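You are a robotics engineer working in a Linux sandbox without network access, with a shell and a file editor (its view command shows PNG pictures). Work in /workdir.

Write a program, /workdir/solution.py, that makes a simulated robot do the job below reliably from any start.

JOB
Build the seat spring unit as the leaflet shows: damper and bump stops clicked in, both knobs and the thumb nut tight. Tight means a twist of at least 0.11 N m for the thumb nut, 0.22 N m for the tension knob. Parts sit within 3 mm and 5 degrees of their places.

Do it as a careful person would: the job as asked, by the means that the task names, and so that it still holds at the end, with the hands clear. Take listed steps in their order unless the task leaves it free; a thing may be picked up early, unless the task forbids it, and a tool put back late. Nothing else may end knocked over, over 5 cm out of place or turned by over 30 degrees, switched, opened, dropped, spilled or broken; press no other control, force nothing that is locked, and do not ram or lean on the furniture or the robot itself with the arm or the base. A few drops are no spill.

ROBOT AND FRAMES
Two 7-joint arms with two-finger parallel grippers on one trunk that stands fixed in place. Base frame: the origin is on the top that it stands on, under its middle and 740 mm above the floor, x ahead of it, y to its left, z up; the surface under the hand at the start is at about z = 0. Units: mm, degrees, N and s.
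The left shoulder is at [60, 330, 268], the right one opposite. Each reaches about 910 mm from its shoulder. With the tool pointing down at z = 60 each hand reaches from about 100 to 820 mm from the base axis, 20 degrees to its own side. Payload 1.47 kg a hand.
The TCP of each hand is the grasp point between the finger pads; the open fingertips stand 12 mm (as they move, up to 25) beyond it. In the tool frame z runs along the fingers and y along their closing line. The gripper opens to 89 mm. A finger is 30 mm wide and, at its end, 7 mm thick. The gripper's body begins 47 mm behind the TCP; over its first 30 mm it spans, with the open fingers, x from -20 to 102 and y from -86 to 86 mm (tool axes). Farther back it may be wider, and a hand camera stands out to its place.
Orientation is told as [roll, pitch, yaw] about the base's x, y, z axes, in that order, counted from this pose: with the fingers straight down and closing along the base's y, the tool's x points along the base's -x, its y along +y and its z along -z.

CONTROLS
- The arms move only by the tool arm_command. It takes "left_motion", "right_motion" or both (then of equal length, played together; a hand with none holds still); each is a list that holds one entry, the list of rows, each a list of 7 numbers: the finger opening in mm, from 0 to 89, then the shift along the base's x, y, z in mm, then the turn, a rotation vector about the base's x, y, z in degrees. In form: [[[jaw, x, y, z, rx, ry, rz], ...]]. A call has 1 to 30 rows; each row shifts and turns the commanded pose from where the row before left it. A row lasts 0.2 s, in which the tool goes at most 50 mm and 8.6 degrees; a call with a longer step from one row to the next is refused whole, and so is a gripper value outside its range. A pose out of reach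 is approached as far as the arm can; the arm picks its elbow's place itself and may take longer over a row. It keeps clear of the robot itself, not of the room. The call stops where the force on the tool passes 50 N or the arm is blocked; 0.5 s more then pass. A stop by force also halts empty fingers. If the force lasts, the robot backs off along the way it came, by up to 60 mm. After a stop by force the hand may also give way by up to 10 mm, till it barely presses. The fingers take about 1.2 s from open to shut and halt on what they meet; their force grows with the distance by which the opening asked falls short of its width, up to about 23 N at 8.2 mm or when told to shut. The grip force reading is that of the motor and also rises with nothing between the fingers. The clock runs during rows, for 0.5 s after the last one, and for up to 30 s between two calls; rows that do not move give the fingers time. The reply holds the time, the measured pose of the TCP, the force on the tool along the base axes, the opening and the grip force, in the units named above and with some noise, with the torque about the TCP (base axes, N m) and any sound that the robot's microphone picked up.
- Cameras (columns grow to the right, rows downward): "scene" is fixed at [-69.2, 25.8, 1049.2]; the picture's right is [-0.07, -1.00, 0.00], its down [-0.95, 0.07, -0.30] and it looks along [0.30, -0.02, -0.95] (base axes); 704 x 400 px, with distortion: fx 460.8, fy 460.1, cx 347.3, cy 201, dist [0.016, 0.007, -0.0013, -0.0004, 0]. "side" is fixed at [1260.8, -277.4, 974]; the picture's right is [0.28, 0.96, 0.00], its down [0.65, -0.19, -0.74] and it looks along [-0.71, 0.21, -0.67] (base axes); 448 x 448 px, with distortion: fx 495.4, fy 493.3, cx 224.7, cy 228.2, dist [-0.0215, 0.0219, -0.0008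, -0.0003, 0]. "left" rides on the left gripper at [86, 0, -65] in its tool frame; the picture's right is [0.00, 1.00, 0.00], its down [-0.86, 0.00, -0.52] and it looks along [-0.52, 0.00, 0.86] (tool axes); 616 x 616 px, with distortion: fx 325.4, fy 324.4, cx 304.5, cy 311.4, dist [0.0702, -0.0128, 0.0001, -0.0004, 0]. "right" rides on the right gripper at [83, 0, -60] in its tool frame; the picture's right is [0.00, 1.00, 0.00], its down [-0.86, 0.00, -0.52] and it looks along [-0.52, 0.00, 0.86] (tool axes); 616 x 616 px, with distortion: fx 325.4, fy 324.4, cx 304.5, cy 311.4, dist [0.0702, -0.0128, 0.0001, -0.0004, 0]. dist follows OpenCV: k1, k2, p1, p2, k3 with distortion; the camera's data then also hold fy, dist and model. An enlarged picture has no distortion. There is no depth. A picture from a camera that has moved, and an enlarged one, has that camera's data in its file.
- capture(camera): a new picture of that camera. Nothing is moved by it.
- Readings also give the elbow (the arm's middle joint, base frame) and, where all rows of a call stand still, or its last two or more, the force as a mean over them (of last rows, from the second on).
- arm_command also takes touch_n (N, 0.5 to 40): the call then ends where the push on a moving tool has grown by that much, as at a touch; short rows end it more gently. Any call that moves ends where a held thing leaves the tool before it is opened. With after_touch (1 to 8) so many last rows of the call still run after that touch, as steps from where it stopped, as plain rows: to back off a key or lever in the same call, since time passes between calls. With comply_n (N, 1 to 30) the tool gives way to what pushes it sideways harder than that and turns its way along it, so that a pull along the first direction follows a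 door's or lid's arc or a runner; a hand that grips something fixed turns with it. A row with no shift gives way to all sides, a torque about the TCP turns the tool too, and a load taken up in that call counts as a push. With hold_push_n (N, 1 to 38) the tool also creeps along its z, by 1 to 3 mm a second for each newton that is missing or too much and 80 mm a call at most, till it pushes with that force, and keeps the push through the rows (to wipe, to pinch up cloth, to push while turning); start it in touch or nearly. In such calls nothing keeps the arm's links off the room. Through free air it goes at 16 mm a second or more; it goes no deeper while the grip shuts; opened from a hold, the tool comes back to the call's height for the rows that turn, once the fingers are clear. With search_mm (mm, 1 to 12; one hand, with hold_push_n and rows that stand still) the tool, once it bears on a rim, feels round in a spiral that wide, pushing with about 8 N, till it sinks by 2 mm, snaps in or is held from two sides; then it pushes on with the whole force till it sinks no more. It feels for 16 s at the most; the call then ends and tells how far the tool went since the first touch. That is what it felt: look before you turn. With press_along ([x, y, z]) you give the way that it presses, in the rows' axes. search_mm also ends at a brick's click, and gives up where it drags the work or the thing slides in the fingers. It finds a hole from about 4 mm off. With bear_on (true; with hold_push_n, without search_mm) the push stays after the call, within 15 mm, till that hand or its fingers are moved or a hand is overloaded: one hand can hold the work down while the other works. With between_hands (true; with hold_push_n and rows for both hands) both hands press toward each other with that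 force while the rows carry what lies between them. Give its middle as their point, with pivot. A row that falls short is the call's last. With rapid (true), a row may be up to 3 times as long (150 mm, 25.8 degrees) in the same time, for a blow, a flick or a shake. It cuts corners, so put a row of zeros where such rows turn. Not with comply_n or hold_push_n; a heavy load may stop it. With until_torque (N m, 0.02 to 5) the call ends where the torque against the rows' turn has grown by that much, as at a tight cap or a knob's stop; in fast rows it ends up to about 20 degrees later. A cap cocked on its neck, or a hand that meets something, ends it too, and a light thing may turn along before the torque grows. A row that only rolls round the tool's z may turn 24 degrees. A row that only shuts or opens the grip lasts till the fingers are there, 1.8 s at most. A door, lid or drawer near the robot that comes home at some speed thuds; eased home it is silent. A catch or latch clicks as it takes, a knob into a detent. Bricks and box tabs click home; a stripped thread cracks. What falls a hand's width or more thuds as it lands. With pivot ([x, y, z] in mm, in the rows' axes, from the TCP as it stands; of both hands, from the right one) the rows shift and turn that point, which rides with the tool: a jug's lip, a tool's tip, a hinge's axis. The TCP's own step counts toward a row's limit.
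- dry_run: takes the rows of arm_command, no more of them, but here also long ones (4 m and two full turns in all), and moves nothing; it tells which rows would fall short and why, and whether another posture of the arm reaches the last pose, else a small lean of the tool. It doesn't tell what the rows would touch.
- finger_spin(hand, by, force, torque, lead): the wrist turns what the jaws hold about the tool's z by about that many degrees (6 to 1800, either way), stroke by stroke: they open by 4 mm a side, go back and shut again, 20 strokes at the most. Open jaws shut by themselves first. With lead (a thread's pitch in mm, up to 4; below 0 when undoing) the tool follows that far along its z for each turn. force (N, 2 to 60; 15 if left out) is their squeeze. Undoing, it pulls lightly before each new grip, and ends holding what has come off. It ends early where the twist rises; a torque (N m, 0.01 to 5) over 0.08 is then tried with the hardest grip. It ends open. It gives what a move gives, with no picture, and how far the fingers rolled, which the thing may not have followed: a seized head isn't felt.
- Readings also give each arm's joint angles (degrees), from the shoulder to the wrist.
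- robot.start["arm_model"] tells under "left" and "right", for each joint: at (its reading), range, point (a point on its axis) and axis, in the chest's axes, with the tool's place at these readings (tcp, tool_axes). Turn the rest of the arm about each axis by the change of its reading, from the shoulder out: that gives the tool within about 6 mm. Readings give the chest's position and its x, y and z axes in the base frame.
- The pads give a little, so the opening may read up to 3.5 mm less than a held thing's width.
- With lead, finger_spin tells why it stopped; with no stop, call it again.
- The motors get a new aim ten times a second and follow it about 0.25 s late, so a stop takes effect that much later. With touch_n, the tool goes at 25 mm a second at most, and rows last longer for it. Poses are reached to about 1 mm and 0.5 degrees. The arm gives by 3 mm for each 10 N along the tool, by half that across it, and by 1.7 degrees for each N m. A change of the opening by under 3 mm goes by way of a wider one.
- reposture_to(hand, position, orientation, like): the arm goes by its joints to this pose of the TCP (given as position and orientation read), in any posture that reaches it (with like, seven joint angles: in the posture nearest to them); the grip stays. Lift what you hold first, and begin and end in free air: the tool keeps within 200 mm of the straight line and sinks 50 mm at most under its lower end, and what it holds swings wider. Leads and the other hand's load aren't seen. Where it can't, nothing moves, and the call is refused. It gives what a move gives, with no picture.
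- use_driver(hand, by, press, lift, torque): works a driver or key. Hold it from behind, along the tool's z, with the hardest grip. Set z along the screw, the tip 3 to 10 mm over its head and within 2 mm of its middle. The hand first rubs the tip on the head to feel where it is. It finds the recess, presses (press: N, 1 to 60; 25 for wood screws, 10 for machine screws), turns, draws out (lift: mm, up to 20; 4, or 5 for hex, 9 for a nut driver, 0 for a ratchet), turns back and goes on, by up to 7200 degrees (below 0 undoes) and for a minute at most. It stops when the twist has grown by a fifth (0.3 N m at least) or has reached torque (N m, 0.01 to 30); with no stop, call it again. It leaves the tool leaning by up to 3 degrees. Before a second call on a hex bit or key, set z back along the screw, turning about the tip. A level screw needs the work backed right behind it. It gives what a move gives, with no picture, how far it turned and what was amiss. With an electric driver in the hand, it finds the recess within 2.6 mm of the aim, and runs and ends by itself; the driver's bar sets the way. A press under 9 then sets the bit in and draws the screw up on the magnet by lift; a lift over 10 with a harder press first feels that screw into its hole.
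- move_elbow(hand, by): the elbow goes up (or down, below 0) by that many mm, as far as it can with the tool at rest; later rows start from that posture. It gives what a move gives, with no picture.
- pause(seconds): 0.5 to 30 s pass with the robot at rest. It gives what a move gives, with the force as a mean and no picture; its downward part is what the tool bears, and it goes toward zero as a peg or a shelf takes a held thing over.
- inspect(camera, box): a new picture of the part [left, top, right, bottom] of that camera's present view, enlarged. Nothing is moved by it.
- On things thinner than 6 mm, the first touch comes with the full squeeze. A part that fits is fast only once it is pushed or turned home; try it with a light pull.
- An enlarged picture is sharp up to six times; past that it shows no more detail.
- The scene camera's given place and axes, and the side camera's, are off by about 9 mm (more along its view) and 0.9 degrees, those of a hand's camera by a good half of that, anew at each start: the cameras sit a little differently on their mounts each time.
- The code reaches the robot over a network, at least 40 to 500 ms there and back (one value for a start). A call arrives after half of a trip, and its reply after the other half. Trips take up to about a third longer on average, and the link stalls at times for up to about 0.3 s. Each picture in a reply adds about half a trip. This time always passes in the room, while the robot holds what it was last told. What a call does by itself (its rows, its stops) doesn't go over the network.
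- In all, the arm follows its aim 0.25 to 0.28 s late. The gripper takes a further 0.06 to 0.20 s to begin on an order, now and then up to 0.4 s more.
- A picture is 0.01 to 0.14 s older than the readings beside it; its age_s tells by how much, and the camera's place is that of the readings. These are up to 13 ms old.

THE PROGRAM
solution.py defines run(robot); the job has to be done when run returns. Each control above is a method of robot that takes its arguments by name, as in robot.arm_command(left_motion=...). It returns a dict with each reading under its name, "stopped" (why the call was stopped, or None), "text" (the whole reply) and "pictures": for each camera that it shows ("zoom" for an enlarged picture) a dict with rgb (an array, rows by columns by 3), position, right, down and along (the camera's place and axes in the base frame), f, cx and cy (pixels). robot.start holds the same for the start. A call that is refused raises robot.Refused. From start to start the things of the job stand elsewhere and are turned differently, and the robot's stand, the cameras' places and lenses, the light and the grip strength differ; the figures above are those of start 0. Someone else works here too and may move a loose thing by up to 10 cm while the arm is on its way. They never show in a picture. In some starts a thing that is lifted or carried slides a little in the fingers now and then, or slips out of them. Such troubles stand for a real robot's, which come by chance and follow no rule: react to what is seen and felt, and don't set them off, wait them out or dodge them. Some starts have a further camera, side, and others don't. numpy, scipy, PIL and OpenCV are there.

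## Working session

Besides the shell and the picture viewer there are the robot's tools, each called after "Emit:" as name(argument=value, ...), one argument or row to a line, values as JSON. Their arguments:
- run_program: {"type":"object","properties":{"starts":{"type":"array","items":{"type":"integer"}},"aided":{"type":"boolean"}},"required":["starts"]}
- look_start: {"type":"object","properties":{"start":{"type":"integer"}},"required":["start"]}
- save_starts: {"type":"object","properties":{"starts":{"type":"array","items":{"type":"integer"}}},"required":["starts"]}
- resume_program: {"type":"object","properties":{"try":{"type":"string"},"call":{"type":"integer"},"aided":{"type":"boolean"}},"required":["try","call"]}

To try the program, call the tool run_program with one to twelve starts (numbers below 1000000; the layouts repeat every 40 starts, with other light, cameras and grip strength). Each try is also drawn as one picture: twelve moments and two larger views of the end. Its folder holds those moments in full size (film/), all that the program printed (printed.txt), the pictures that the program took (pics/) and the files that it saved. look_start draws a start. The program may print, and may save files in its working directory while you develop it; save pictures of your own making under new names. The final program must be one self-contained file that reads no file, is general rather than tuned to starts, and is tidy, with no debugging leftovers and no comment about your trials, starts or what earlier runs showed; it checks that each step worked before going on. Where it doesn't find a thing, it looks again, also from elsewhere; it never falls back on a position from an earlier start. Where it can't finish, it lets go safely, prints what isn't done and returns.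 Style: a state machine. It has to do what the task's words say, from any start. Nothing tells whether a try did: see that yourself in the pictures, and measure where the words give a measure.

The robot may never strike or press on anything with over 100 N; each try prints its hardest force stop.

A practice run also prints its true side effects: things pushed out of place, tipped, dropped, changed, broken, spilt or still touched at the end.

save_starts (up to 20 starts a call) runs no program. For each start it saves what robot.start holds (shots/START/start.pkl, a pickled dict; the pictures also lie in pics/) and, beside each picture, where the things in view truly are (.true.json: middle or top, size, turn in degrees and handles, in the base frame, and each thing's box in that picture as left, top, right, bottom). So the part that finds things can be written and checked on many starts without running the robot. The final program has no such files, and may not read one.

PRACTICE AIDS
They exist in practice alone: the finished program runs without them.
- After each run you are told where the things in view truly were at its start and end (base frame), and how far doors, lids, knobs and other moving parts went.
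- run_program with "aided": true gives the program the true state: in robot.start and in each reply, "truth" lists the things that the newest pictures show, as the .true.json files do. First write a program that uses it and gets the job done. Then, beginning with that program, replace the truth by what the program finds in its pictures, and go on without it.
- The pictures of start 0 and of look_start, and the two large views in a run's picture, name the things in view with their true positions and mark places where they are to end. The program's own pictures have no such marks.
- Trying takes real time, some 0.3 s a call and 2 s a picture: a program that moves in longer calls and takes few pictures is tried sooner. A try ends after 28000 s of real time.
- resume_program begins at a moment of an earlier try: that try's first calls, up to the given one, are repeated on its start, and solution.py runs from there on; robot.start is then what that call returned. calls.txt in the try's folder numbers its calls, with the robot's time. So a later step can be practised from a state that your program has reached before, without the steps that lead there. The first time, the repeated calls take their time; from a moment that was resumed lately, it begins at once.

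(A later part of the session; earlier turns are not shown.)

```bash
cd /workdir && cat src/f_find.py
```

```text
# ---------------------------------------------------------------- finding things

CELL = 3
GRID = np.stack(np.meshgrid(np.arange(-120, 1104, CELL), np.arange(-950, 958, CELL)), -1).astype(float)
COARSE_GRID = cv2.resize(GRID, None, fx=0.25, fy=0.25, interpolation=cv2.INTER_AREA)


def level(x):
    """The pose of a thing that stands at x[0], x[1] on the table and is turned by x[2]."""
    return pose([x[0], x[1], 0], x[2] * Z)


def best_fit(fits):
    """Of pairs of a find and its score, the one that scores most; (None, 0) where there are none."""
    return max(fits, key=lambda pair: pair[1], default=(None, 0.0))


def on_grid(measure, height):
    """A smooth measure of the grid's points at this height."""
    coarse = measure(np.dstack([COARSE_GRID, np.full(COARSE_GRID.shape[:2], height)]))
    return cv2.resize(np.float32(coarse), GRID.shape[1::-1])


def from_above(view, layer, free, height):
    """A layer of the picture as it lies on the grid at this height, and where the view shows the grid."""
    pixels = on_grid(view.project, height)
    return [cv2.remap(image.astype(np.float32), pixels, None, cv2.INTER_LINEAR) for image in (layer, free)]


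def stencil(weigh, reach, yaw):
    """Weights on the grid's cells round a thing with this yaw; weigh(points) tells them in its own frame."""
    steps = np.arange(-(reach // CELL), reach // CELL + 1) * CELL
    points = np.stack(np.meshgrid(steps, steps, [0.0]), -1).reshape(-1, 3)
    return weigh(apply(pose(turn=-yaw * Z), points)).reshape(len(steps), -1).astype(np.float32)


def peaks(scores, yaws, count, apart):
    """The best few (score, x, y, yaw) from one score map for each yaw."""
    best, found = np.max(scores, 0), []
    for _ in range(count):
        cell = np.unravel_index(best.argmax(), best.shape)
        found.append((best[cell], *GRID[cell], yaws[np.argmax([score[cell] for score in scores])]))
        best[np.linalg.norm(GRID - GRID[cell], axis=2) < apart] = -np.inf
    return found


def base_pattern(points):
    """How bright the base looks from above: a dark plate with a bright ring between two labels."""
    x, y = abs(points[:, :2].T)
    bright = ((x < 35) & (abs(y - 38) < 6.5)) | (abs(np.hypot(x, y) - 16) < 3)
    pattern = np.where(bright, 2.0, np.where((x < 140) & (y < 50), -1, 1)) * ((x < 158) & (y < 68))
    return (pattern - pattern.sum() / (pattern != 0).sum() * (pattern != 0)) / abs(pattern).sum()


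def fit_base(view, guess, reach):
    """The base's pose in one view, with its height left free to take up the camera's error, and its support."""
    middle = apply(guess, PLATE_TOP * Z)
    outline = Outline(view, BASE, guess)
    if outline.share_seen < 0.5:
        return guess, 0.0
    guess = shifted(guess, view.on_level([view.project(middle) + outline.best_shift(reach)], PLATE_TOP)[0] - middle)
    x, support = align([view], BASE, lambda x, _: shifted(guess, x[:3]) @ pose(turn=x[3:]), [15, 15, 15, 0.6, 0.6, 3],
                       [10, 8, 6, 4, 3, 2, 1.5])
    return shifted(guess, x[:3]) @ pose(turn=x[3:]), support


def find_base(views):
    """The base's likeliest pose, or None."""
    yaws, found = np.arange(0, 180, 6), []
    stencils = [stencil(base_pattern, 172, yaw) for yaw in yaws]
    for view in views:
        brightness = np.log(view.rgb.mean(2) + 20)
        brightness = np.clip(brightness - np.median(brightness[view.free()]), -0.6, 0.4)
        plan, seen = from_above(view, brightness, view.free(), PLATE_TOP)
        for _, *x in peaks([cv2.filter2D(plan * seen, -1, weights) for weights in stencils], yaws, 2, 60):
            found.append((level(x), fit_base(view, level(x), 6)[1]))
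    place, support = best_fit(found)
    return place if support > 0.5 else None


def table_colour(views, base):
    """The colour of the table round the base, with green as 1."""
    corners = apply(base, np.c_[plate(330, 150, 50), np.zeros(8)])
    ring, colours = np.vstack([np.linspace(a, b, 15) for a, b in zip(corners, np.roll(corners, 1, 0))]), []
    for view in views:
        pixels = view.project(ring)
        colours += list(np.exp(view.sample(pixels, 2))[view.shows(pixels) & ~view.behind_hand(ring)] - 40)
    return np.median([colour / colour[1] for colour in colours], 0)


def calibrate(arm, views, base):
    """Corrects the arm's camera mount and colour from its views of the base; gives the base's pose."""
    fits = [(view, *fit_base(view, base, 25)) for view in views if view.arm is arm]
    fits = [(view, place) for view, place, support in fits if support > 0.45]
    if not fits:
        return base
    views, places = zip(*fits)
    slopes = np.vstack([np.c_[np.eye(3, 2), -view.pose[:3, :3]] for view in views] + [0.15 * np.eye(3, 5, 2)])
    misses = np.concatenate([place[:3, 3] - base[:3, 3] for place in places] + [np.zeros(3)])
    coarse = np.linalg.lstsq(slopes, misses, rcond=None)[0]
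    turn = np.median([wrap(bearing(place[:, 0]) - bearing(base[:, 0])) for place in places])
    mount = arm.mount = arm.mount @ pose(coarse[2:])

    def model(x, view):
        return view.pose @ inverse(view.tool @ mount @ pose(x[3:6], x[6:9])) @ base @ level(x)

    x, _ = align(views, BASE, model, [5, 5, 1, 5, 5, 5, 0.6, 0.6, 0.6], [5, 4, 3, 2, 1.5, 1, 0.7],
                 start=np.r_[coarse[:2] @ base[:2, :2], turn, np.zeros(6)])
    note("calibrated", arm.name, len(views), _, (base @ level(x))[:3, 3], bearing((base @ level(x))[:, 0]))
    arm.mount = mount @ pose(x[3:6], x[6:9])
    arm.white = table_colour(views, base @ level(x))
    return base @ level(x)


def refit_base(view, base, unit_parts, things):
    """The base's pose in this view: near where it was or, if it does not fit there, wherever it has been pushed."""
    fixed = [thing for thing in things if thing not in unit_parts]

    def screens(guess):
        return fixed + [Thing(t.name, t.shape, guess @ inverse(base) @ t.pose) for t in unit_parts if t.shape is not BASE]

    def fit(guess, spread, reaches):
        return refine([view], BASE, guess, screens(guess), spread, reaches)

    def seen(guess):
        return Outline(view, BASE, guess, screens(guess)).share_seen

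    if seen(base) < 0.06:
        return base
    place, support = fit(base, [2, 2, 0, 0, 0, 0.3], [3, 2, 1.2, 0.8])
    if support < 0.8:
        farther = fit(base, [5, 5, 0, 0, 0, 2], [9, 7, 5, 3, 2, 1.2, 0.8])
        place, support = farther if farther[1] > support + 0.1 else (place, support)
    note("base support", support)
    if support > 0.5:
        return place
    if seen(base) < 0.2:
        return base
    guesses = [slid(view, BASE, base @ pose(turn=yaw * Z), fixed, reach)
               for yaw in range(-30, 31, 3) for reach in (25, 110)]
    guesses = sorted(guesses, key=lambda pair: -pair[1])[:5]
    place, support = best_fit(fit(guess, [6, 6, 0, 0, 0, 3], [8, 5, 3, 2, 1.2, 0.8]) for guess, _ in guesses)
    return place if support > 0.65 and seen(place) > 0.2 and flat_distance(place[:3, 3], base[:3, 3]) < 120 else base


def leaflet_pose(base, x):
    """The leaflet's pose, told from the base: on which side, how far off, how far along and how much turned."""
    return base @ pose(turn=x[0] * Z) @ level(x[1:]) @ pose(turn=90 * X)


def find_leaflet(views, base):
    """The pose of the leaflet, which stands beside the base and faces it, or None."""
    corners = BOARD.solids[0].outline
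    rim = np.vstack([line_points(a, b, 20) for a, b in zip(corners, np.roll(corners, -1, 0))])
    outward = rim[:, :1:-1] * [1, -1]
    bands = [apply(BOARD_IN_LEAFLET, np.c_[rim[:, :2] + out * outward, 0 * rim[:, 0]]) for out in (-7, 12, -50)]
    pick = functools.partial(cv2.remap, map2=None, interpolation=cv2.INTER_NEAREST)

    def likeliest(*ranges):
        """Bright paper inside the rim and print farther in speak for a pose."""
        tries = np.array(list(itertools.product(*ranges)))
        places = np.array([leaflet_pose(base, x) for x in tries])
        points, total, count = [placed(places, band) for band in bands], 0, 0
        for view in views:
            grey, free = np.log(view.rgb.mean(2).astype(np.float32) + 20), np.float32(view.free())
            paper = cv2.blur(cv2.dilate(grey, np.ones((3, 3))), (3, 3))
            printed = cv2.blur(np.minimum(cv2.dilate(grey, np.ones((7, 7))) - grey, 0.4), (21, 21))
            inner, outer, deep = (np.float32(view.project(band)) for band in points)
            seen = pick(free, inner) * pick(free, outer)
            step = np.clip(pick(paper, inner) - pick(paper, outer), -0.25, 0.25)
            total, count = total + (seen * (step + pick(printed, deep))).sum(1), count + seen.sum(1)
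        return tries[(total / (count + 40)).argmax()]

    side, *x = likeliest((90, -90), range(60, 260, 14), range(-200, 201, 25), range(-28, 29, 7))
    side, *x = likeliest([side], *(middle + step * np.arange(-4, 5) for middle, step in zip(x, (6, 10, 3))))
    x, support = align(views, BOARD, lambda x, _: leaflet_pose(base, [side, *x]) @ BOARD_IN_LEAFLET, [10, 10, 4],
                       [14, 10, 7, 5, 3], start=np.array(x))
    return leaflet_pose(base, [side, *x]) if support > 0.3 else None


def colour_map(views, colour, height, things):
    """For each cell of the grid, how much the views show this colour there; steep, close views count most."""
    total = count = np.zeros(GRID.shape[:2], np.float32)
    for view in views:
        free, weight = view.free(things), on_grid(view.worth, 0) ** 5
        layer, seen = from_above(view, view.coloured(colour) & free, free, height)
        total, count = total + weight * layer, count + weight * seen
    return total / np.maximum(count, 0.3 ** 5)


def spots(views, shape, colour, things, yaws=(0,), count=6):
    """Where patches of this colour lie that are about as large as the shape, as (score, x, y, yaw)."""
    height = shape.high[2] if colour == "white" else min(0.6 * shape.high[2], 40)

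    def weigh(points):
        gap = np.min([shape.distance(points + z * Z, 15) for z in np.linspace(1, shape.high[2] - 1, 5)], 0)
        inside, ring = gap < 0.5, (gap > 5) & (gap < 14) & (np.linalg.norm(points, axis=1) > shape.high[1])
        return inside / inside.sum() - 0.7 * ring / ring.sum()

    layer = colour_map(views, colour, height, things)
    scores = [cv2.filter2D(layer, -1, stencil(weigh, np.hypot(*shape.high[:2]) + 15, yaw)) for yaw in yaws]
    return [spot for spot in peaks(scores, yaws, count, shape.high[1] + 10) if spot[0] > 0.1]


def overlap(views, shape, place, colour, things):
    """How well the shape covers the patch of this colour that it lies on, from 0 to 1."""
    both = bare = beside = 0.0
    points, middle = apply(place, shape.spheres[::3, :3]), apply(place, shape.middle)
    higher = [Thing(thing.name, piece, thing.pose) for thing in things for piece in thing.shape.pieces
              if apply(thing.pose, piece.corners)[:, 2].max() > middle[2] + 2]
    for view in views:
        scale = view.scale(middle)
        inside, patch = view.silhouette(shape, place), view.coloured(colour)
        around = (cv2.dilate(inside, np.ones((int(20 * scale) + 1,) * 2)) > inside) & view.free(things)
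        front = [thing for thing in higher if thing.hides(points, view.eye).any()]
        inside = (inside > 0) & view.free(front)
        both += (inside & patch).sum() / scale ** 2
        bare += (inside & ~patch).sum() / scale ** 2
        beside += (around & patch).sum() / scale ** 2
    share = 0.4 if colour == "white" else 0.6 if shape is DAMPER.shape else 1  # of the thing that shows its colour
    return both / (max(both, share * (both + bare), 200) + beside)


def resting(kind, place, tilt, heading, floor=0.0):
    """The pose of a part that lies on the floor with its core over the place and its top toward the heading."""
    turn = pose(turn=heading * Z) @ pose(turn=tilt * Y) @ pose(turn=30 * (kind is KNOB) * Z)  # a knob lies on two lobes
    lowest = min(apply(turn, hull)[:, 2].min() for hull in kind.shape.hulls)
    return shifted(turn, np.r_[place[:2] - apply(turn, kind.core)[:2], floor - lowest])


def underside(kind, place):
    """The height of a part's lowest point."""
    return apply(place, kind.shape.spheres[:, :3])[:, 2].min()


def refine(views, shape, place, things, spread, reaches):
    """Fits the pose: shifts along the base's axes and turns about them, round the shape's middle."""
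    middle = apply(place, shape.middle)

    def model(x, _=None):
        return pose(middle + x[:3], x[3:]) @ shifted(place, -middle)

    x, support = align(views, shape, model, np.maximum(spread, 1e-3), reaches, things)
    return model(x), support


def slid(view, shape, place, things, reach):
    """Slides the shape over the table to where its outline fits the view best; gives the pose and the contrast."""
    middle, outline = apply(place, shape.middle), Outline(view, shape, place, things)
    if len(outline.points) < 12:
        return place, 0.0
    shift = outline.best_shift(reach)
    contrast = outline.contrast((outline.pixels + shift)[:, None], 0.6 * outline.scale).mean()
    return shifted(place, view.on_level([view.project(middle) + shift], middle[2])[0] - middle), contrast


def showing(views, point, things, count=3):
    """The best few views that show the point."""
    ranked = sorted(views, key=lambda view: -view.worth(point))
    return list(itertools.islice((view for view in ranked if view.sees(point[None], things)[0]), count))


def judged(views, kind, place, things, spread, reaches=(4, 3, 2, 1.2, 0.8)):
    """A part's fitted pose, and how well its edges and its colour bear that out, from 0 to 1."""
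    place, support = refine(views, kind.shape, place, things, spread, reaches)
    return place, np.sqrt(support * overlap(views, kind.shape, place, kind.colour, things))


def shelves(things):
    """Those of the things on which a part may lie, each with the height of its flat top."""
    flat = [thing for thing in things if thing.shape in (BASE, RACK, REST, BRACKET.shape)]
    flat += [Thing("post", POST_END, thing.pose @ pose(x * X))
             for thing in flat if thing.shape is BASE for x in (0, *POSTS)]
    return [(thing, apply(thing.pose, thing.shape.solids[0].high[2] * Z)[2]) for thing in flat]


def floors_at(place, things):
    """The heights on which a part near this place may lie."""
    under = [top for thing, top in shelves(things)
             if clearance([thing], np.array([[[*place[:2], top - 2]]]), np.zeros(1))[0] < 3.9]
    return [floor for floor in (0, *under) if abs(floor + 10 - place[2]) < 50]


def may_rest(kind, place, things, give):
    """Whether a part at this pose bears on something and is sunk into nothing, to within so much."""
    solid = [thing for thing in things if thing.kind or thing.shape in (BASE, CLAMP, RACK)[:2 if kind is DAMPER else 3]]
    points, radii = placed(place[None], kind.shape.filling), kind.shape.filling[:, 3]
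    sunk, gap = (min(clearance(some, points, radii, 12)[0], points[..., 2].min()) for some in (solid, things))
    return sunk > -give and gap < give + 2


def examine(views, kind, place, things, anyhow):
    """How a round part lies near this place, upright or anyhow: its pose and how well that fits."""
    floors = floors_at(place, things) or [0]
    views = showing(views, np.r_[place[:2], min(0.8 * kind.shape.high[2], 40) + max(floors)], things)
    tries = []
    for floor, tilt in itertools.product(floors if views else (), (0, *kind.tilts) if anyhow else (0,)):
        for heading in range(0, 360, 20) if tilt % 180 else (0, 20, 40) if kind is KNOB else (0,):
            guess, contrast = slid(views[0], kind.shape, resting(kind, place, tilt, heading, floor), things, 14)
            if may_rest(kind, guess, things, 8):
                cover = overlap(views, kind.shape, guess, kind.colour, things)
                tries.append((contrast + cover + (tilt % 180 == 0) / 4, tilt, guess))
    found = []
    for _, tilt, guess in sorted(tries, key=lambda entry: -entry[0])[:10]:
        guess, score = judged(views, kind, guess, things, [4, 4, 0, 0, 0, 10 * (tilt % 180 > 0 or kind is KNOB)])
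        found.append((guess, score - 0.03 * (tilt > 0)))
        if anyhow and len(views) > 1:
            guess, score = judged(views, kind, guess, things, [4, 4, 6, 10, 10, 10], (7, 5, 4, 3, 2, 1.2, 0.8))
            found.append((guess, score - 0.08))
    return best_fit(pair for pair in found if may_rest(kind, pair[0], things, 3))


def examine_seated(views, part, things):
    """How high a part sits on its post or in its hole: its pose and how well that fits."""
    kind, found = part.kind, []
    spread = [0.5, 0.5, 4, 0, 0, 10 if kind is KNOB else 0.5 * (kind is BRACKET)]
    for height in (part.pose[2, 3], *np.arange(kind.height, kind.entry + 1, 7)):
        guess = shifted(part.pose, (height - part.pose[2, 3]) * Z)
        found.append(judged(views, kind, guess, things, spread, (5, 3, 2, 1.2, 0.8)))
        if found[0][1] > 0.75:
            break
    return max(found, key=lambda pair: pair[1] + 0.05 * (pair is found[0]))


def examine_bracket(views, place, things):
    """How the bracket lies near this pose, flat or tilted on its rest: its pose and how well that fits."""
    shape = BRACKET.shape
    views = showing(views, apply(place, shape.middle), things)
    if not views:
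        return None, 0.0
    found = []
    for along, roll in itertools.product((0, -12, 12), (0, -20, 20)):
        guess = level([*apply(place, along * X)[:2], bearing(place[:, 0])]) @ pose(turn=roll * X)
        guess, _ = slid(views[0], shape, shifted(guess, (4 + abs(roll) / 3) * Z), things, 8)
        found.append(judged(views, BRACKET, guess, things, [6, 6, 5, 8, 8, 4], (8, 6, 4, 3, 2, 1.2)))
    place, score = best_fit(found)
    if apply(place, shape.corners[::2])[:, 2].max() < 4:
        return judged(views, BRACKET, level([*place[:2, 3], bearing(place[:, 0])]), things, [3, 3, 0, 0, 0, 2])
    return place, score


def off_table(views, place, things):
    """Whether the views show the floor round this place rather than the table's grey."""
    ring = np.c_[np.r_[circle(40), circle(55)] + place[:2], np.zeros(64)]
    grey, floor, seen = 0, 0, 0
    for view in showing(views, np.r_[place[:2], 10], things):
        columns, rows = view.project(ring)[view.sees(ring, things)].astype(int).T
        _, saturation, value = (layer[rows, columns] for layer in view.hsv)
        grey += ((saturation < 0.07) & (abs(value - 0.9) < 0.35)).sum()
        floor += ((saturation > 0.08) & (saturation < 0.3) & (value > 0.4)).sum()
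        seen += len(rows)
    return grey < 0.4 * seen or floor > 0.3 * seen


def find_furniture(views, name, shape, colour, things):
    """The rack or the bracket's rest, as a list of one thing or of none."""
    found = []
    for _, *x in spots(views, shape, colour, things, np.arange(0, 180, 5), 3):
        near = showing(views, level(x)[:3, 3] + 20 * Z, things)
        place, support = refine(near, shape, level(x), things, [8, 8, 0, 0, 0, 5], [10, 7, 5, 3, 2])
        found.append((Thing(name, shape, place), np.sqrt(support * overlap(near, shape, place, colour, things))))
    thing, score = best_fit(found)
    return [thing] if score > 0.4 else []


def perches(views, kind, things):
    """Places on top of the things where the views show the colour of this kind of part."""
    found = []
    for thing, top in shelves(things):
        steps = [np.arange(low, high + 1, 6) for low, high in zip(thing.shape.low[:2], thing.shape.high[:2])]
        points = apply(thing.pose, np.stack(np.meshgrid(*steps, [0]), -1).reshape(-1, 3)) * [1, 1, 0] + (top + 10) * Z
        points = points[clearance(things, points[:, None], np.zeros(1)) > 6]
        total = count = np.zeros(len(points))
        for view in views if len(points) else ():
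            weight = view.sees(points, things) * view.worth(points) ** 2
            columns, rows = np.clip(view.project(points), 0, view.size - 1).astype(int).T
            total, count = total + weight * view.coloured(kind.colour)[rows, columns], count + weight
        apart = np.linalg.norm(points - points[:, None], axis=2)
        share = (apart < 13) @ (total / np.maximum(count, 0.1)) / 14
        for _ in range(3):
            if share.max(initial=0) > 0.4:
                found.append(points[share.argmax()])
                share = share * (apart[share.argmax()] > 30)
    return found


def find_parts(views, kind, count, things, blanks, least, fallen):
    """Up to so many loose parts of this kind that score no less than the least, none of them at the blank places.

    Parts that may have fallen are also looked for on top of other things.
    """
    alike = dict(white=(BASE, RACK), yellow=(REST,), orange=(REST,)).get(kind.colour, ())
    screens = [thing for thing in things if thing.shape in alike or thing.shape not in (BASE, RACK, REST)]
    yaws, most = (np.arange(0, 180, 5), 2) if kind is BRACKET else ((0,), 7)
    places, found = [np.array(x) for _, *x in spots(views, kind.shape, kind.colour, screens, yaws, most)], []
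    for x in places + (perches(views, kind, things) if fallen and kind is not BRACKET else []):
        if x[0] < 15 or any(np.linalg.norm(blank[:2] - x[:2]) < 15 for blank in blanks):
            continue
        if kind is BRACKET:
            place, score = examine_bracket(views, level(x), things)
        elif kind is DAMPER or floors_at(x, things) != [0] or not off_table(views, x, things):
            place, score = examine(views, kind, x, things, False)
            if (score > 0.12 or place is None) and score < 0.7 and sum(known > 0.7 for known, _ in found) < count:
                place, score = examine(views, kind, x, things, True)
        else:
            continue
        if score and kind.colour == "black" and underside(kind, place) > 6:
            score -= 0.3  # the shadows on the base and the holes in the rack look much like a black part
        if score > least and all(np.linalg.norm(blank[:2] - apply(place, kind.core)[:2]) > 15 for blank in blanks):
            part = Thing(kind.name, kind.shape, place, kind)
            plain = score > (0.6 if kind is DAMPER else 0.73) and not fallen
            part.sure = plain and part.tilt < 3 and abs(place[2, 3]) < 2
            note("candidate", kind.name, part.middle, round(score, 2))
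            found.append((score, part))
    parts = []
    for _, part in sorted(found, key=lambda pair: -pair[0]):
        if all(np.linalg.norm(part.middle - other.middle) > 1.5 * kind.shape.high[1] for other in parts):
            parts.append(part)
    return parts[:count]


def find_hold(view, kind, hold):
    """How the part really sits in the fingers, given how it was taken; and how well that is borne out."""
    pivot = (finger_tip(view.arm.width) - 6) * Z
    swivels = kind is BRACKET and view.arm.width < 30  # held by a boss, it may turn about that
    boss = np.sign(apply(inverse(hold), pivot)[0]) * STOP_X * X

    def model(x, _=None):
        return view.tool @ pose(pivot + x[:3], x[3:6]) @ shifted(hold, -pivot) @ pose(boss, x[6] * Z) @ pose(-boss)

    def fit(spread, reaches, start=0.0):
        x, support = align([view], kind.shape, model, [*spread, 6 if swivels else 1e-3], reaches, start=start)
        return x, np.sqrt(support * overlap([view], kind.shape, model(x), kind.colour, [])) if swivels else support

    down = -view.tool[2, :3] * [1, 0, 1]
    x, support = fit([2, 0.7, 2, 1, 3, 1], [3, 2, 1.2, 0.8, 0.5])
    starts = itertools.product((0, 5, 11, 18), either_way(12, 25), either_way(12) if swivels else (0,))
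    for slide, turn, twist in starts if support < 0.72 else ():
        other = fit([4, 0.7, 4, 1, 8, 1], [6, 4, 3, 2, 1.2, 0.8, 0.5], np.r_[slide * down, turn * Y, twist])
        x, support = best_fit([(x, support), other])
    sight = unit(pivot - view.arm.mount[:3, 3])  # the picture tells little about the place along this line
    x[:3] -= np.clip(x[0] / sight[0], -1, 1) * sight
    return inverse(view.tool) @ model(x), support
```

```bash
cd /workdir && cat src/a_head.py src/b_shapes.py src/c_parts.py
```

```text
"""Builds the seat spring unit with two arms, as a state machine.

Lengths are in mm, angles in degrees, forces in N; poses are 4x4 matrices in the base frame.
"""
import functools
import heapq
import itertools
from dataclasses import dataclass

import cv2
import numpy as np
from scipy.spatial.transform import Rotation

HANDS = ("left", "right")
X, Y, Z = np.eye(3)


class Trouble(Exception):
    """A step did not work out; the state machine decides how to go on."""


class Slipped(Trouble):
    """The part has left the fingers."""


class Declined(Trouble):
    """The robot would not make a move."""


# ---------------------------------------------------------------- poses

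def unit(v):
    return v / np.maximum(np.linalg.norm(v, axis=-1, keepdims=True), 1e-9)


def pose(place=(0, 0, 0), turn=(0, 0, 0)):
    """The pose with this place and this rotation vector."""
    m = np.eye(4)
    m[:3, :3] = cv2.Rodrigues(np.radians(np.array(turn, float)))[0]
    m[:3, 3] = place
    return m


def frame(place, axes):
    """The pose with this place and these three axes."""
    return pose(place, Rotation.from_matrix(np.transpose(axes)).as_rotvec(degrees=True))


def apply(m, points):
    return np.asarray(points) @ m[:3, :3].T + m[:3, 3]


def inverse(m):
    return np.linalg.inv(m)


def shifted(m, by):
    return pose(by) @ m


def turn_between(a, b):
    """The rotation vector, in base axes, that turns pose a into pose b."""
    return Rotation.from_matrix(b[:3, :3] @ a[:3, :3].T).as_rotvec(degrees=True)


def blend(a, b, share):
    """The pose so far along the straight way from a to b."""
    return pose(a[:3, 3] + share * (b - a)[:3, 3], share * turn_between(a, b)) @ shifted(a, -a[:3, 3])


def flat_distance(a, b):
    """How far apart the points are, seen from above."""
    return np.linalg.norm((a - b)[..., :2], axis=-1)


def angle_between(u, v):
    return float(np.degrees(np.arccos(np.clip(unit(u) @ unit(v), -1, 1))))


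def bearing(v):
    return float(np.degrees(np.arctan2(v[1], v[0])))


def wrap(angle, period=360):
    return (angle + period / 2) % period - period / 2


def either_way(*sizes):
    return (0, *(sense * size for size in sizes for sense in (1, -1)))


def tool_pose(place, yaw, pitch=0.0, roll=0.0):
    """The tool pose for an orientation as the robot tells it."""
    m = pose(place)
    m[:3, :3] = Rotation.from_euler("xyz", [roll, pitch, yaw], degrees=True).as_matrix() * [-1, 1, -1]
    return m



def orientation(tool):
    """The roll, pitch and yaw of a tool pose."""
    yaw = bearing(-tool[:, 0])
    rest = (pose(turn=-yaw * Z) @ tool)[:3, :3] * [-1, 1, -1]
    return [bearing([rest[1, 1], -rest[1, 2]]), bearing([rest[0, 0], -rest[2, 0]]), yaw]

# ---------------------------------------------------------------- solids

def polygon_distance(corners, points):
    """Signed distance of 2-D points from a polygon, below 0 inside."""
    side = np.roll(corners, -1, 0) - corners
    dx, dy = points[:, :1] - corners[:, 0], points[:, 1:] - corners[:, 1]
    share = np.clip((dx * side[:, 0] + dy * side[:, 1]) / (side ** 2).sum(1), 0, 1)
    gap = np.sqrt(((dx - share * side[:, 0]) ** 2 + (dy - share * side[:, 1]) ** 2).min(1))
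    straddles = (dy >= 0) != (dy >= side[:, 1])
    crosses = straddles & ((dx * side[:, 1] - dy * side[:, 0] < 0) == (side[:, 1] > 0))
    return np.where(crosses.sum(1) % 2, -gap, gap)


def circle(radius, x=0.0, count=32):
    a = np.arange(count) * 2 * np.pi / count
    return np.c_[x + radius * np.cos(a), radius * np.sin(a)]


def plate(length, width, corner=0.0):
    """The anticlockwise outline of a rectangle, with its corners cut off."""
    x, y = length / 2, width / 2
    half = [(x, -y + corner), (x, y - corner), (x - corner, y), (-x + corner, y)] if corner else [(x, -y), (x, y)]
    return np.r_[half, -np.array(half)]


def line_points(a, b, step):
    count = int(np.ceil(np.linalg.norm(b - a) / step))
    share = (np.arange(count)[:, None] + 0.5) / count
    return np.c_[a + share * (b - a), np.tile(unit(b - a), (count, 1))]


class Turned:
    """A solid of revolution, from its anticlockwise (radius, height) profile, with its axis at x."""

    def __init__(self, profile, x=0.0, sides=True):
        self.profile, self.origin, self.sides = np.array(profile, float), x * X, sides
        self.run = np.roll(self.profile, -1, 0) - self.profile
        self.normals = unit(self.run[:, ::-1] * [1, -1])
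        (_, bottom), (radius, top) = self.profile.min(0), self.profile.max(0)
        self.low, self.high = np.array([x - radius, -radius, bottom]), np.array([x + radius, radius, top])
        self.section = self.profile.copy()
        self.section[self.profile[:, 0] == 0, 0] = -radius
        rings = [np.c_[circle(r, x, 24), np.full(24, h)] for r, h in self.profile]
        self.hulls = [np.r_[a, b] for a, b, (out, _) in zip(rings, rings[1:], self.normals) if out > 0.05]

    def distance(self, points):
        p = points - self.origin
        return polygon_distance(self.section, np.c_[np.hypot(p[:, 0], p[:, 1]), p[:, 2]])

    def edges(self, eye, step):
        """Points with their tangents on the rims and flanks that an eye at this place may see."""
        eye = eye - self.origin
        far, toward = np.hypot(*eye[:2]) + 1e-6, np.arctan2(eye[1], eye[0])
        found = []
        for k, (r, h) in enumerate(self.profile):
            if r == 0:
                continue
            count = max(12, int(2 * np.pi * r / step))
            a = (np.arange(count) + 0.5) * 2 * np.pi / count
            facing = self.normals[[k - 1, k]] @ np.array([far * np.cos(a) - r, np.full(count, eye[2] - h)])
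            smooth = self.normals[k - 1] @ self.normals[k] > 0.81
            a = a[(facing > 0).any(0) & ~(smooth & (facing > 0).all(0))] + toward
            found.append(np.c_[r * np.cos(a), r * np.sin(a), h + 0 * a, -np.sin(a), np.cos(a), 0 * a])
            out, up = self.normals[k]
            grazing = (out * r - up * (eye[2] - h)) / (out * far) if out > 0.05 else 2
            if abs(grazing) < 1 and self.sides:
                for a in toward + np.array([-1, 1]) * np.arccos(grazing):
                    lift = np.array([[np.cos(a), np.sin(a), 0], Z])
                    found.append(line_points(self.profile[k] @ lift, (self.profile[k] + self.run[k]) @ lift, step))
        return np.vstack(found) + np.r_[self.origin, 0, 0, 0]


class Slab:
    """A flat solid between two heights: an anticlockwise outline, less the holes in it."""

    def __init__(self, outline, bottom, top, holes=()):
        self.outline, self.holes = np.array(outline, float), holes
        self.low, self.high = np.r_[self.outline.min(0), bottom], np.r_[self.outline.max(0), top]
        ring = np.vstack([np.linspace(a, b, int(np.linalg.norm(b - a) / 25) + 1, endpoint=False)
                          for a, b in zip(self.outline, np.roll(self.outline, -1, 0))])
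        levels = np.linspace(bottom, top, int((top - bottom) / 25) + 2)
        self.hulls = [np.vstack([np.c_[ring, np.full(len(ring), level)] for level in levels])]

    def distance(self, points):
        flat = polygon_distance(self.outline, points[:, :2])
        for hole in self.holes:
            flat = np.maximum(flat, -polygon_distance(hole, points[:, :2]))
        both = np.c_[flat, np.maximum(self.low[2] - points[:, 2], points[:, 2] - self.high[2])]
        return np.linalg.norm(np.maximum(both, 0), axis=1) + np.minimum(both.max(1), 0)

    def edges(self, eye, step):
        found = []
        for ring in (self.outline, *(hole[::-1] for hole in self.holes)):
            closed = np.r_[ring, ring[:1]]
            run = np.diff(closed, axis=0)
            length = np.r_[0, np.cumsum(np.linalg.norm(run, axis=1))]
            count = max(12, int(length[-1] / step))
            at = (np.arange(count) + 0.5) * length[-1] / count
            flat = np.c_[np.interp(at, length, closed[:, 0]), np.interp(at, length, closed[:, 1])]
            way = unit(run)[np.searchsorted(length, at) - 1]
            wall_seen = ((eye[:2] - flat) * way[:, ::-1]) @ [1, -1] > 0
            for height, face_seen in ((self.low[2], eye[2] < self.low[2]), (self.high[2], eye[2] > self.high[2])):
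                found.append(np.c_[flat, height + 0 * at, way, 0 * at][wall_seen | face_seen])
        return np.vstack(found)


class Shape:
    """Solids that form one rigid thing."""

    def __init__(self, *solids):
        self.solids = solids
        self.low, self.high = np.min([s.low for s in solids], 0), np.max([s.high for s in solids], 0)
        self.middle, self.radius = (self.low + self.high) / 2, np.linalg.norm(self.high - self.low) / 2
        self.hulls = [hull for solid in solids for hull in solid.hulls]
        self.corners = np.array(list(itertools.product(*zip(self.low, self.high))))

    def distance(self, points, limit):
        """Signed distance of the points from the shape; it is not worked out beyond the limit."""
        gap = np.full(len(points), float(limit))
        for solid in self.solids:
            near = np.flatnonzero(((points > solid.low - limit) & (points < solid.high + limit)).all(1))
            if len(near):
                gap[near] = np.minimum(gap[near], solid.distance(points[near]))
        return gap

    def hides(self, points, eye):
        """Which of the points this shape hides from the eye."""
        way, far = unit(eye - points) + 1e-9, np.linalg.norm(eye - points, axis=1)
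        hidden = np.zeros(len(points), bool)
        for solid in self.solids:
            bounds = (np.array([solid.low, solid.high])[:, None] - points) / way
            enter, leave = np.maximum(bounds.min(0).max(1), 0), np.minimum(bounds.max(0).min(1), far)
            near = np.flatnonzero((leave > enter) & ~hidden)
            if len(near):
                steps = enter[near, None] + (leave - enter)[near, None] * np.linspace(0.12, 0.98, 16) ** 2
                samples = points[near, None] + steps[..., None] * way[near, None]
                hidden[near] = (solid.distance(samples.reshape(-1, 3)).reshape(len(near), -1) < -0.12).any(1)
        return hidden

    def edges(self, eye, step):
        found = np.vstack([solid.edges(eye, step) for solid in self.solids])
        return found[~self.hides(found[:, :3], eye)]

    def pieces(self):
        return [Shape(solid) for solid in self.solids]

    def spheres(self):
        """Small spheres (x, y, z, radius) along the shape's rims and flanks."""
        eyes = 1000 * np.array([(1, 0, 1), (-1, 0, -1), (0, 1, 1), (0, -1, -1)])
        points = np.vstack([solid.edges(eye, 4)[:, :3] for solid in self.solids for eye in eyes])
        points = points[np.unique(np.round(points / (self.radius / 12 + 5)), axis=0, return_index=True)[1]]
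        return np.c_[points, np.full(len(points), 0.5)]

    def filling(self):
        """Spheres (x, y, z, radius) in the shape's thick places, and points along its rims and flanks."""
        grid = np.stack(np.meshgrid(*np.linspace(self.low, self.high, 8).T), -1).reshape(-1, 3)
        depth = -self.distance(grid, 1)
        return np.r_[np.c_[grid, depth][depth > 2], self.spheres * [1, 1, 1, 0]]


# ---------------------------------------------------------------- the things of the job

PLATE_TOP, POST_X, POST_TOP, STOP_X, ROD_TOP = 12, 100, 127, 48, 122
POST = [(0, PLATE_TOP), (5, PLATE_TOP), (5, POST_TOP - 1.5), (4, POST_TOP), (0, POST_TOP)]
BOSS = [(3.6, 5), (8.8, 5), (8.8, 24), (3.6, 24)]
STAR = circle(1, count=48) * (20.2 + 1.45 * np.cos(np.arange(48) * np.pi / 4))[:, None]

BASE = Shape(Slab(plate(280, 100, 12), 0, PLATE_TOP, [circle(4.5, STOP_X), circle(4.5, -STOP_X)]),
             Turned(POST, POST_X), Turned(POST, -POST_X),
             Turned([(13.5, PLATE_TOP), (19, PLATE_TOP), (19, 26), (15.5, 26), (13.5, 24)]))
POST_END = Shape(Slab(plate(30, 30), POST_TOP - 4, POST_TOP - 2))  # where a part may perch on a post or on the rod
RACK = Shape(Slab(plate(164, 104, 4), 0, 18))
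REST = Shape(Slab(plate(124, 14), 0, 12), *(Slab(plate(14, 56) + (x, 0), 0, 12) for x in (-69, 69)))
LEAFLET = Shape(Slab([(0, 0), (193, 0), (151, 265)], -210, 210))
BOARD, BOARD_IN_LEAFLET = Shape(Slab(plate(302, 420) + (154, 0), -3, 0)), pose(turn=60 * Z) @ pose(turn=-90 * X)
COLUMN = Shape(Turned([(0, 0), (64, 0), (64, 10), (48, 12), (50, 170), (75, 230), (75, 330), (0, 330)]))
CLAMP = Shape(Turned([(0, 0), (50, 0), (50, 65), (35, 90), (0, 90)]), Slab(plate(200, 56) - (20, 0), 85, 120))
POLE = Shape(Turned([(0, 0), (35, 0), (35, 1200), (0, 1200)], -20))


@dataclass(frozen=True)
class Kind:
    """A kind of part. Its frame lies in the middle of its lower end, with z up as it is mounted."""
    name: str
    colour: str
    shape: Shape
    tilts: tuple  # how far it is tilted in the ways that it can lie other than upright
    band: tuple  # where the fingers take it: from and to which height, and how wide it is there
    seats: tuple  # how far along the base its places are
    height: float  # how high above the table it sits when mounted
    entry: float  # the height at which it meets its hole, post or rod

    @property
    def core(self):
        """The middle of that piece of it which has its colour."""
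        return 27 * Z if self.colour == "blue" else self.shape.middle


def turned(*profile):
    return Shape(Turned(profile))


POSTS = (POST_X, -POST_X)
DAMPER = Kind("damper", "blue",
              turned((0, 0), (12, 0), (13, 1.3), (13, 52), (10, 55), (5, 55), (5, 74), (9, 74), (9, 77), (4, 77),
                     (4, 108), (3, 110), (0, 110)), (90,), (1, 52, 26), (0,), PLATE_TOP, 26)
STOP = Kind("bump stop", "black",
            turned((0, 0), (2.8, 0), (4, 1.6), (4, 8.5), (12, 8.5), (12, 28.5), (8, 45), (5, 47), (0, 47)),
            (90, 180), (8.5, 28.5, 24), (STOP_X, -STOP_X), 3.5, PLATE_TOP)
CUP = Kind("spring cup", "yellow", turned((5.7, 0), (25, 0), (25, 5), (15, 5), (15, 16), (12, 19), (5.7, 19)),
           (133, 180), (5, 16, 30), POSTS, PLATE_TOP, POST_TOP)
SPRING = Kind("spring", "red", turned((16, 0), (22, 0), (22, 72), (16, 72)),
              (90,), (0, 72, 44), POSTS, 17, POST_TOP)
BRACKET = Kind("bracket", "green",
               Shape(Slab(plate(256, 48, 10), 0, 5, [circle(10.4, POST_X), circle(10.4, -POST_X), circle(4.6)]),
                     Turned(BOSS, STOP_X), Turned(BOSS, -STOP_X)), (), (0, 5, 48), (0,), 89, ROD_TOP)
BUSH = Kind("guide bush", "white",
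            turned((5.8, 0), (8.7, 0), (9.9, 1.8), (9.9, 14), (15, 14), (15, 27), (14, 28), (5.8, 28)),
            (68, 90, 180), (14, 27, 30), POSTS, 80, POST_TOP)
KNOB = Kind("tension knob", "black",
            Shape(Turned([(5.8, 0), (10, 0), (10, 12), (5.8, 12)]), Slab(STAR, 12, 21.7),
                  Turned([(0, 21.7), (6, 23.2), (0, 23.2)], sides=False)),
            (52, 90, 180), (12, 22, 39), POSTS, 108, POST_TOP)
BUFFER = Kind("rubber buffer", "orange",
              turned((4.6, 1), (5.6, 0), (12, 0), (14, 2), (14, 10), (12, 12), (5.6, 12), (4.6, 11)),
              (90,), (1, 11.5, 28), (0,), 94, ROD_TOP)
NUT = Kind("thumb nut", "yellow", turned((4.4, 0), (9, 0), (9, 5), (14.1, 5), (14.1, 17), (4.4, 17)),
           (45, 90, 180), (5, 17, 28), (0,), 106, ROD_TOP)
LEAFLET_ORDER = (DAMPER, STOP, CUP, SPRING, BRACKET, BUSH, KNOB, BUFFER, NUT)
FURNITURE = {"rack": (RACK, "white"), "rest": (REST, "wood")}
CLICKING = (DAMPER, STOP)
THREADS = {KNOB: (1.5, 0.22, 9.5), NUT: (1.25, 0.11, 7.5)}  # pitch, twist in N m that counts as tight, length


@dataclass(eq=False)
class Thing:
    name: str
    shape: Shape
    pose: np.ndarray
    kind: Kind = None
    seat: float = None  # how far along the base it sits, once it is on its post or in its hole
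    fast: bool = False  # whether it has clicked in or is screwed tight
    home: bool = False  # whether it is all the way there, and fast if it has to be
    sure: bool = False  # whether it is known well enough how it lies

    @property
    def middle(self):
        return apply(self.pose, self.shape.middle)

    @property
    def tilt(self):
        return angle_between(self.pose[:3, 2], Z)

    @property
    def top(self):
        return apply(self.pose, self.shape.corners)[:, 2].max()

    def hides(self, points, eye):
        back = inverse(self.pose)
        return self.shape.hides(apply(back, points), apply(back, eye))


def clearance(things, centres, radii, limit=30):
    """For each set of spheres, how far it keeps from the things; it is not worked out beyond the limit."""
    points, sizes = centres.reshape(-1, 3), np.broadcast_to(radii, centres.shape[:-1]).ravel()
    gap, reach = np.full(len(points), float(limit)), limit + radii.max()
    low, high = points.min(0, initial=np.inf) - reach, points.max(0, initial=-np.inf) + reach
    for thing in things:
        corners = apply(thing.pose, thing.shape.corners)
        least, most = corners.min(0), corners.max(0)
        if (least < high).all() and (most > low).all():
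            outside = np.maximum(np.maximum(least - points, points - most), 0)
            near = np.flatnonzero((outside ** 2) @ np.ones(3) < (limit + sizes) ** 2)
            if len(near):
                distance = thing.shape.distance(apply(inverse(thing.pose), points[near]), limit + sizes[near].max())
                gap[near] = np.minimum(gap[near], distance - sizes[near])
    return gap.reshape(centres.shape[:-1]).min(-1)
```

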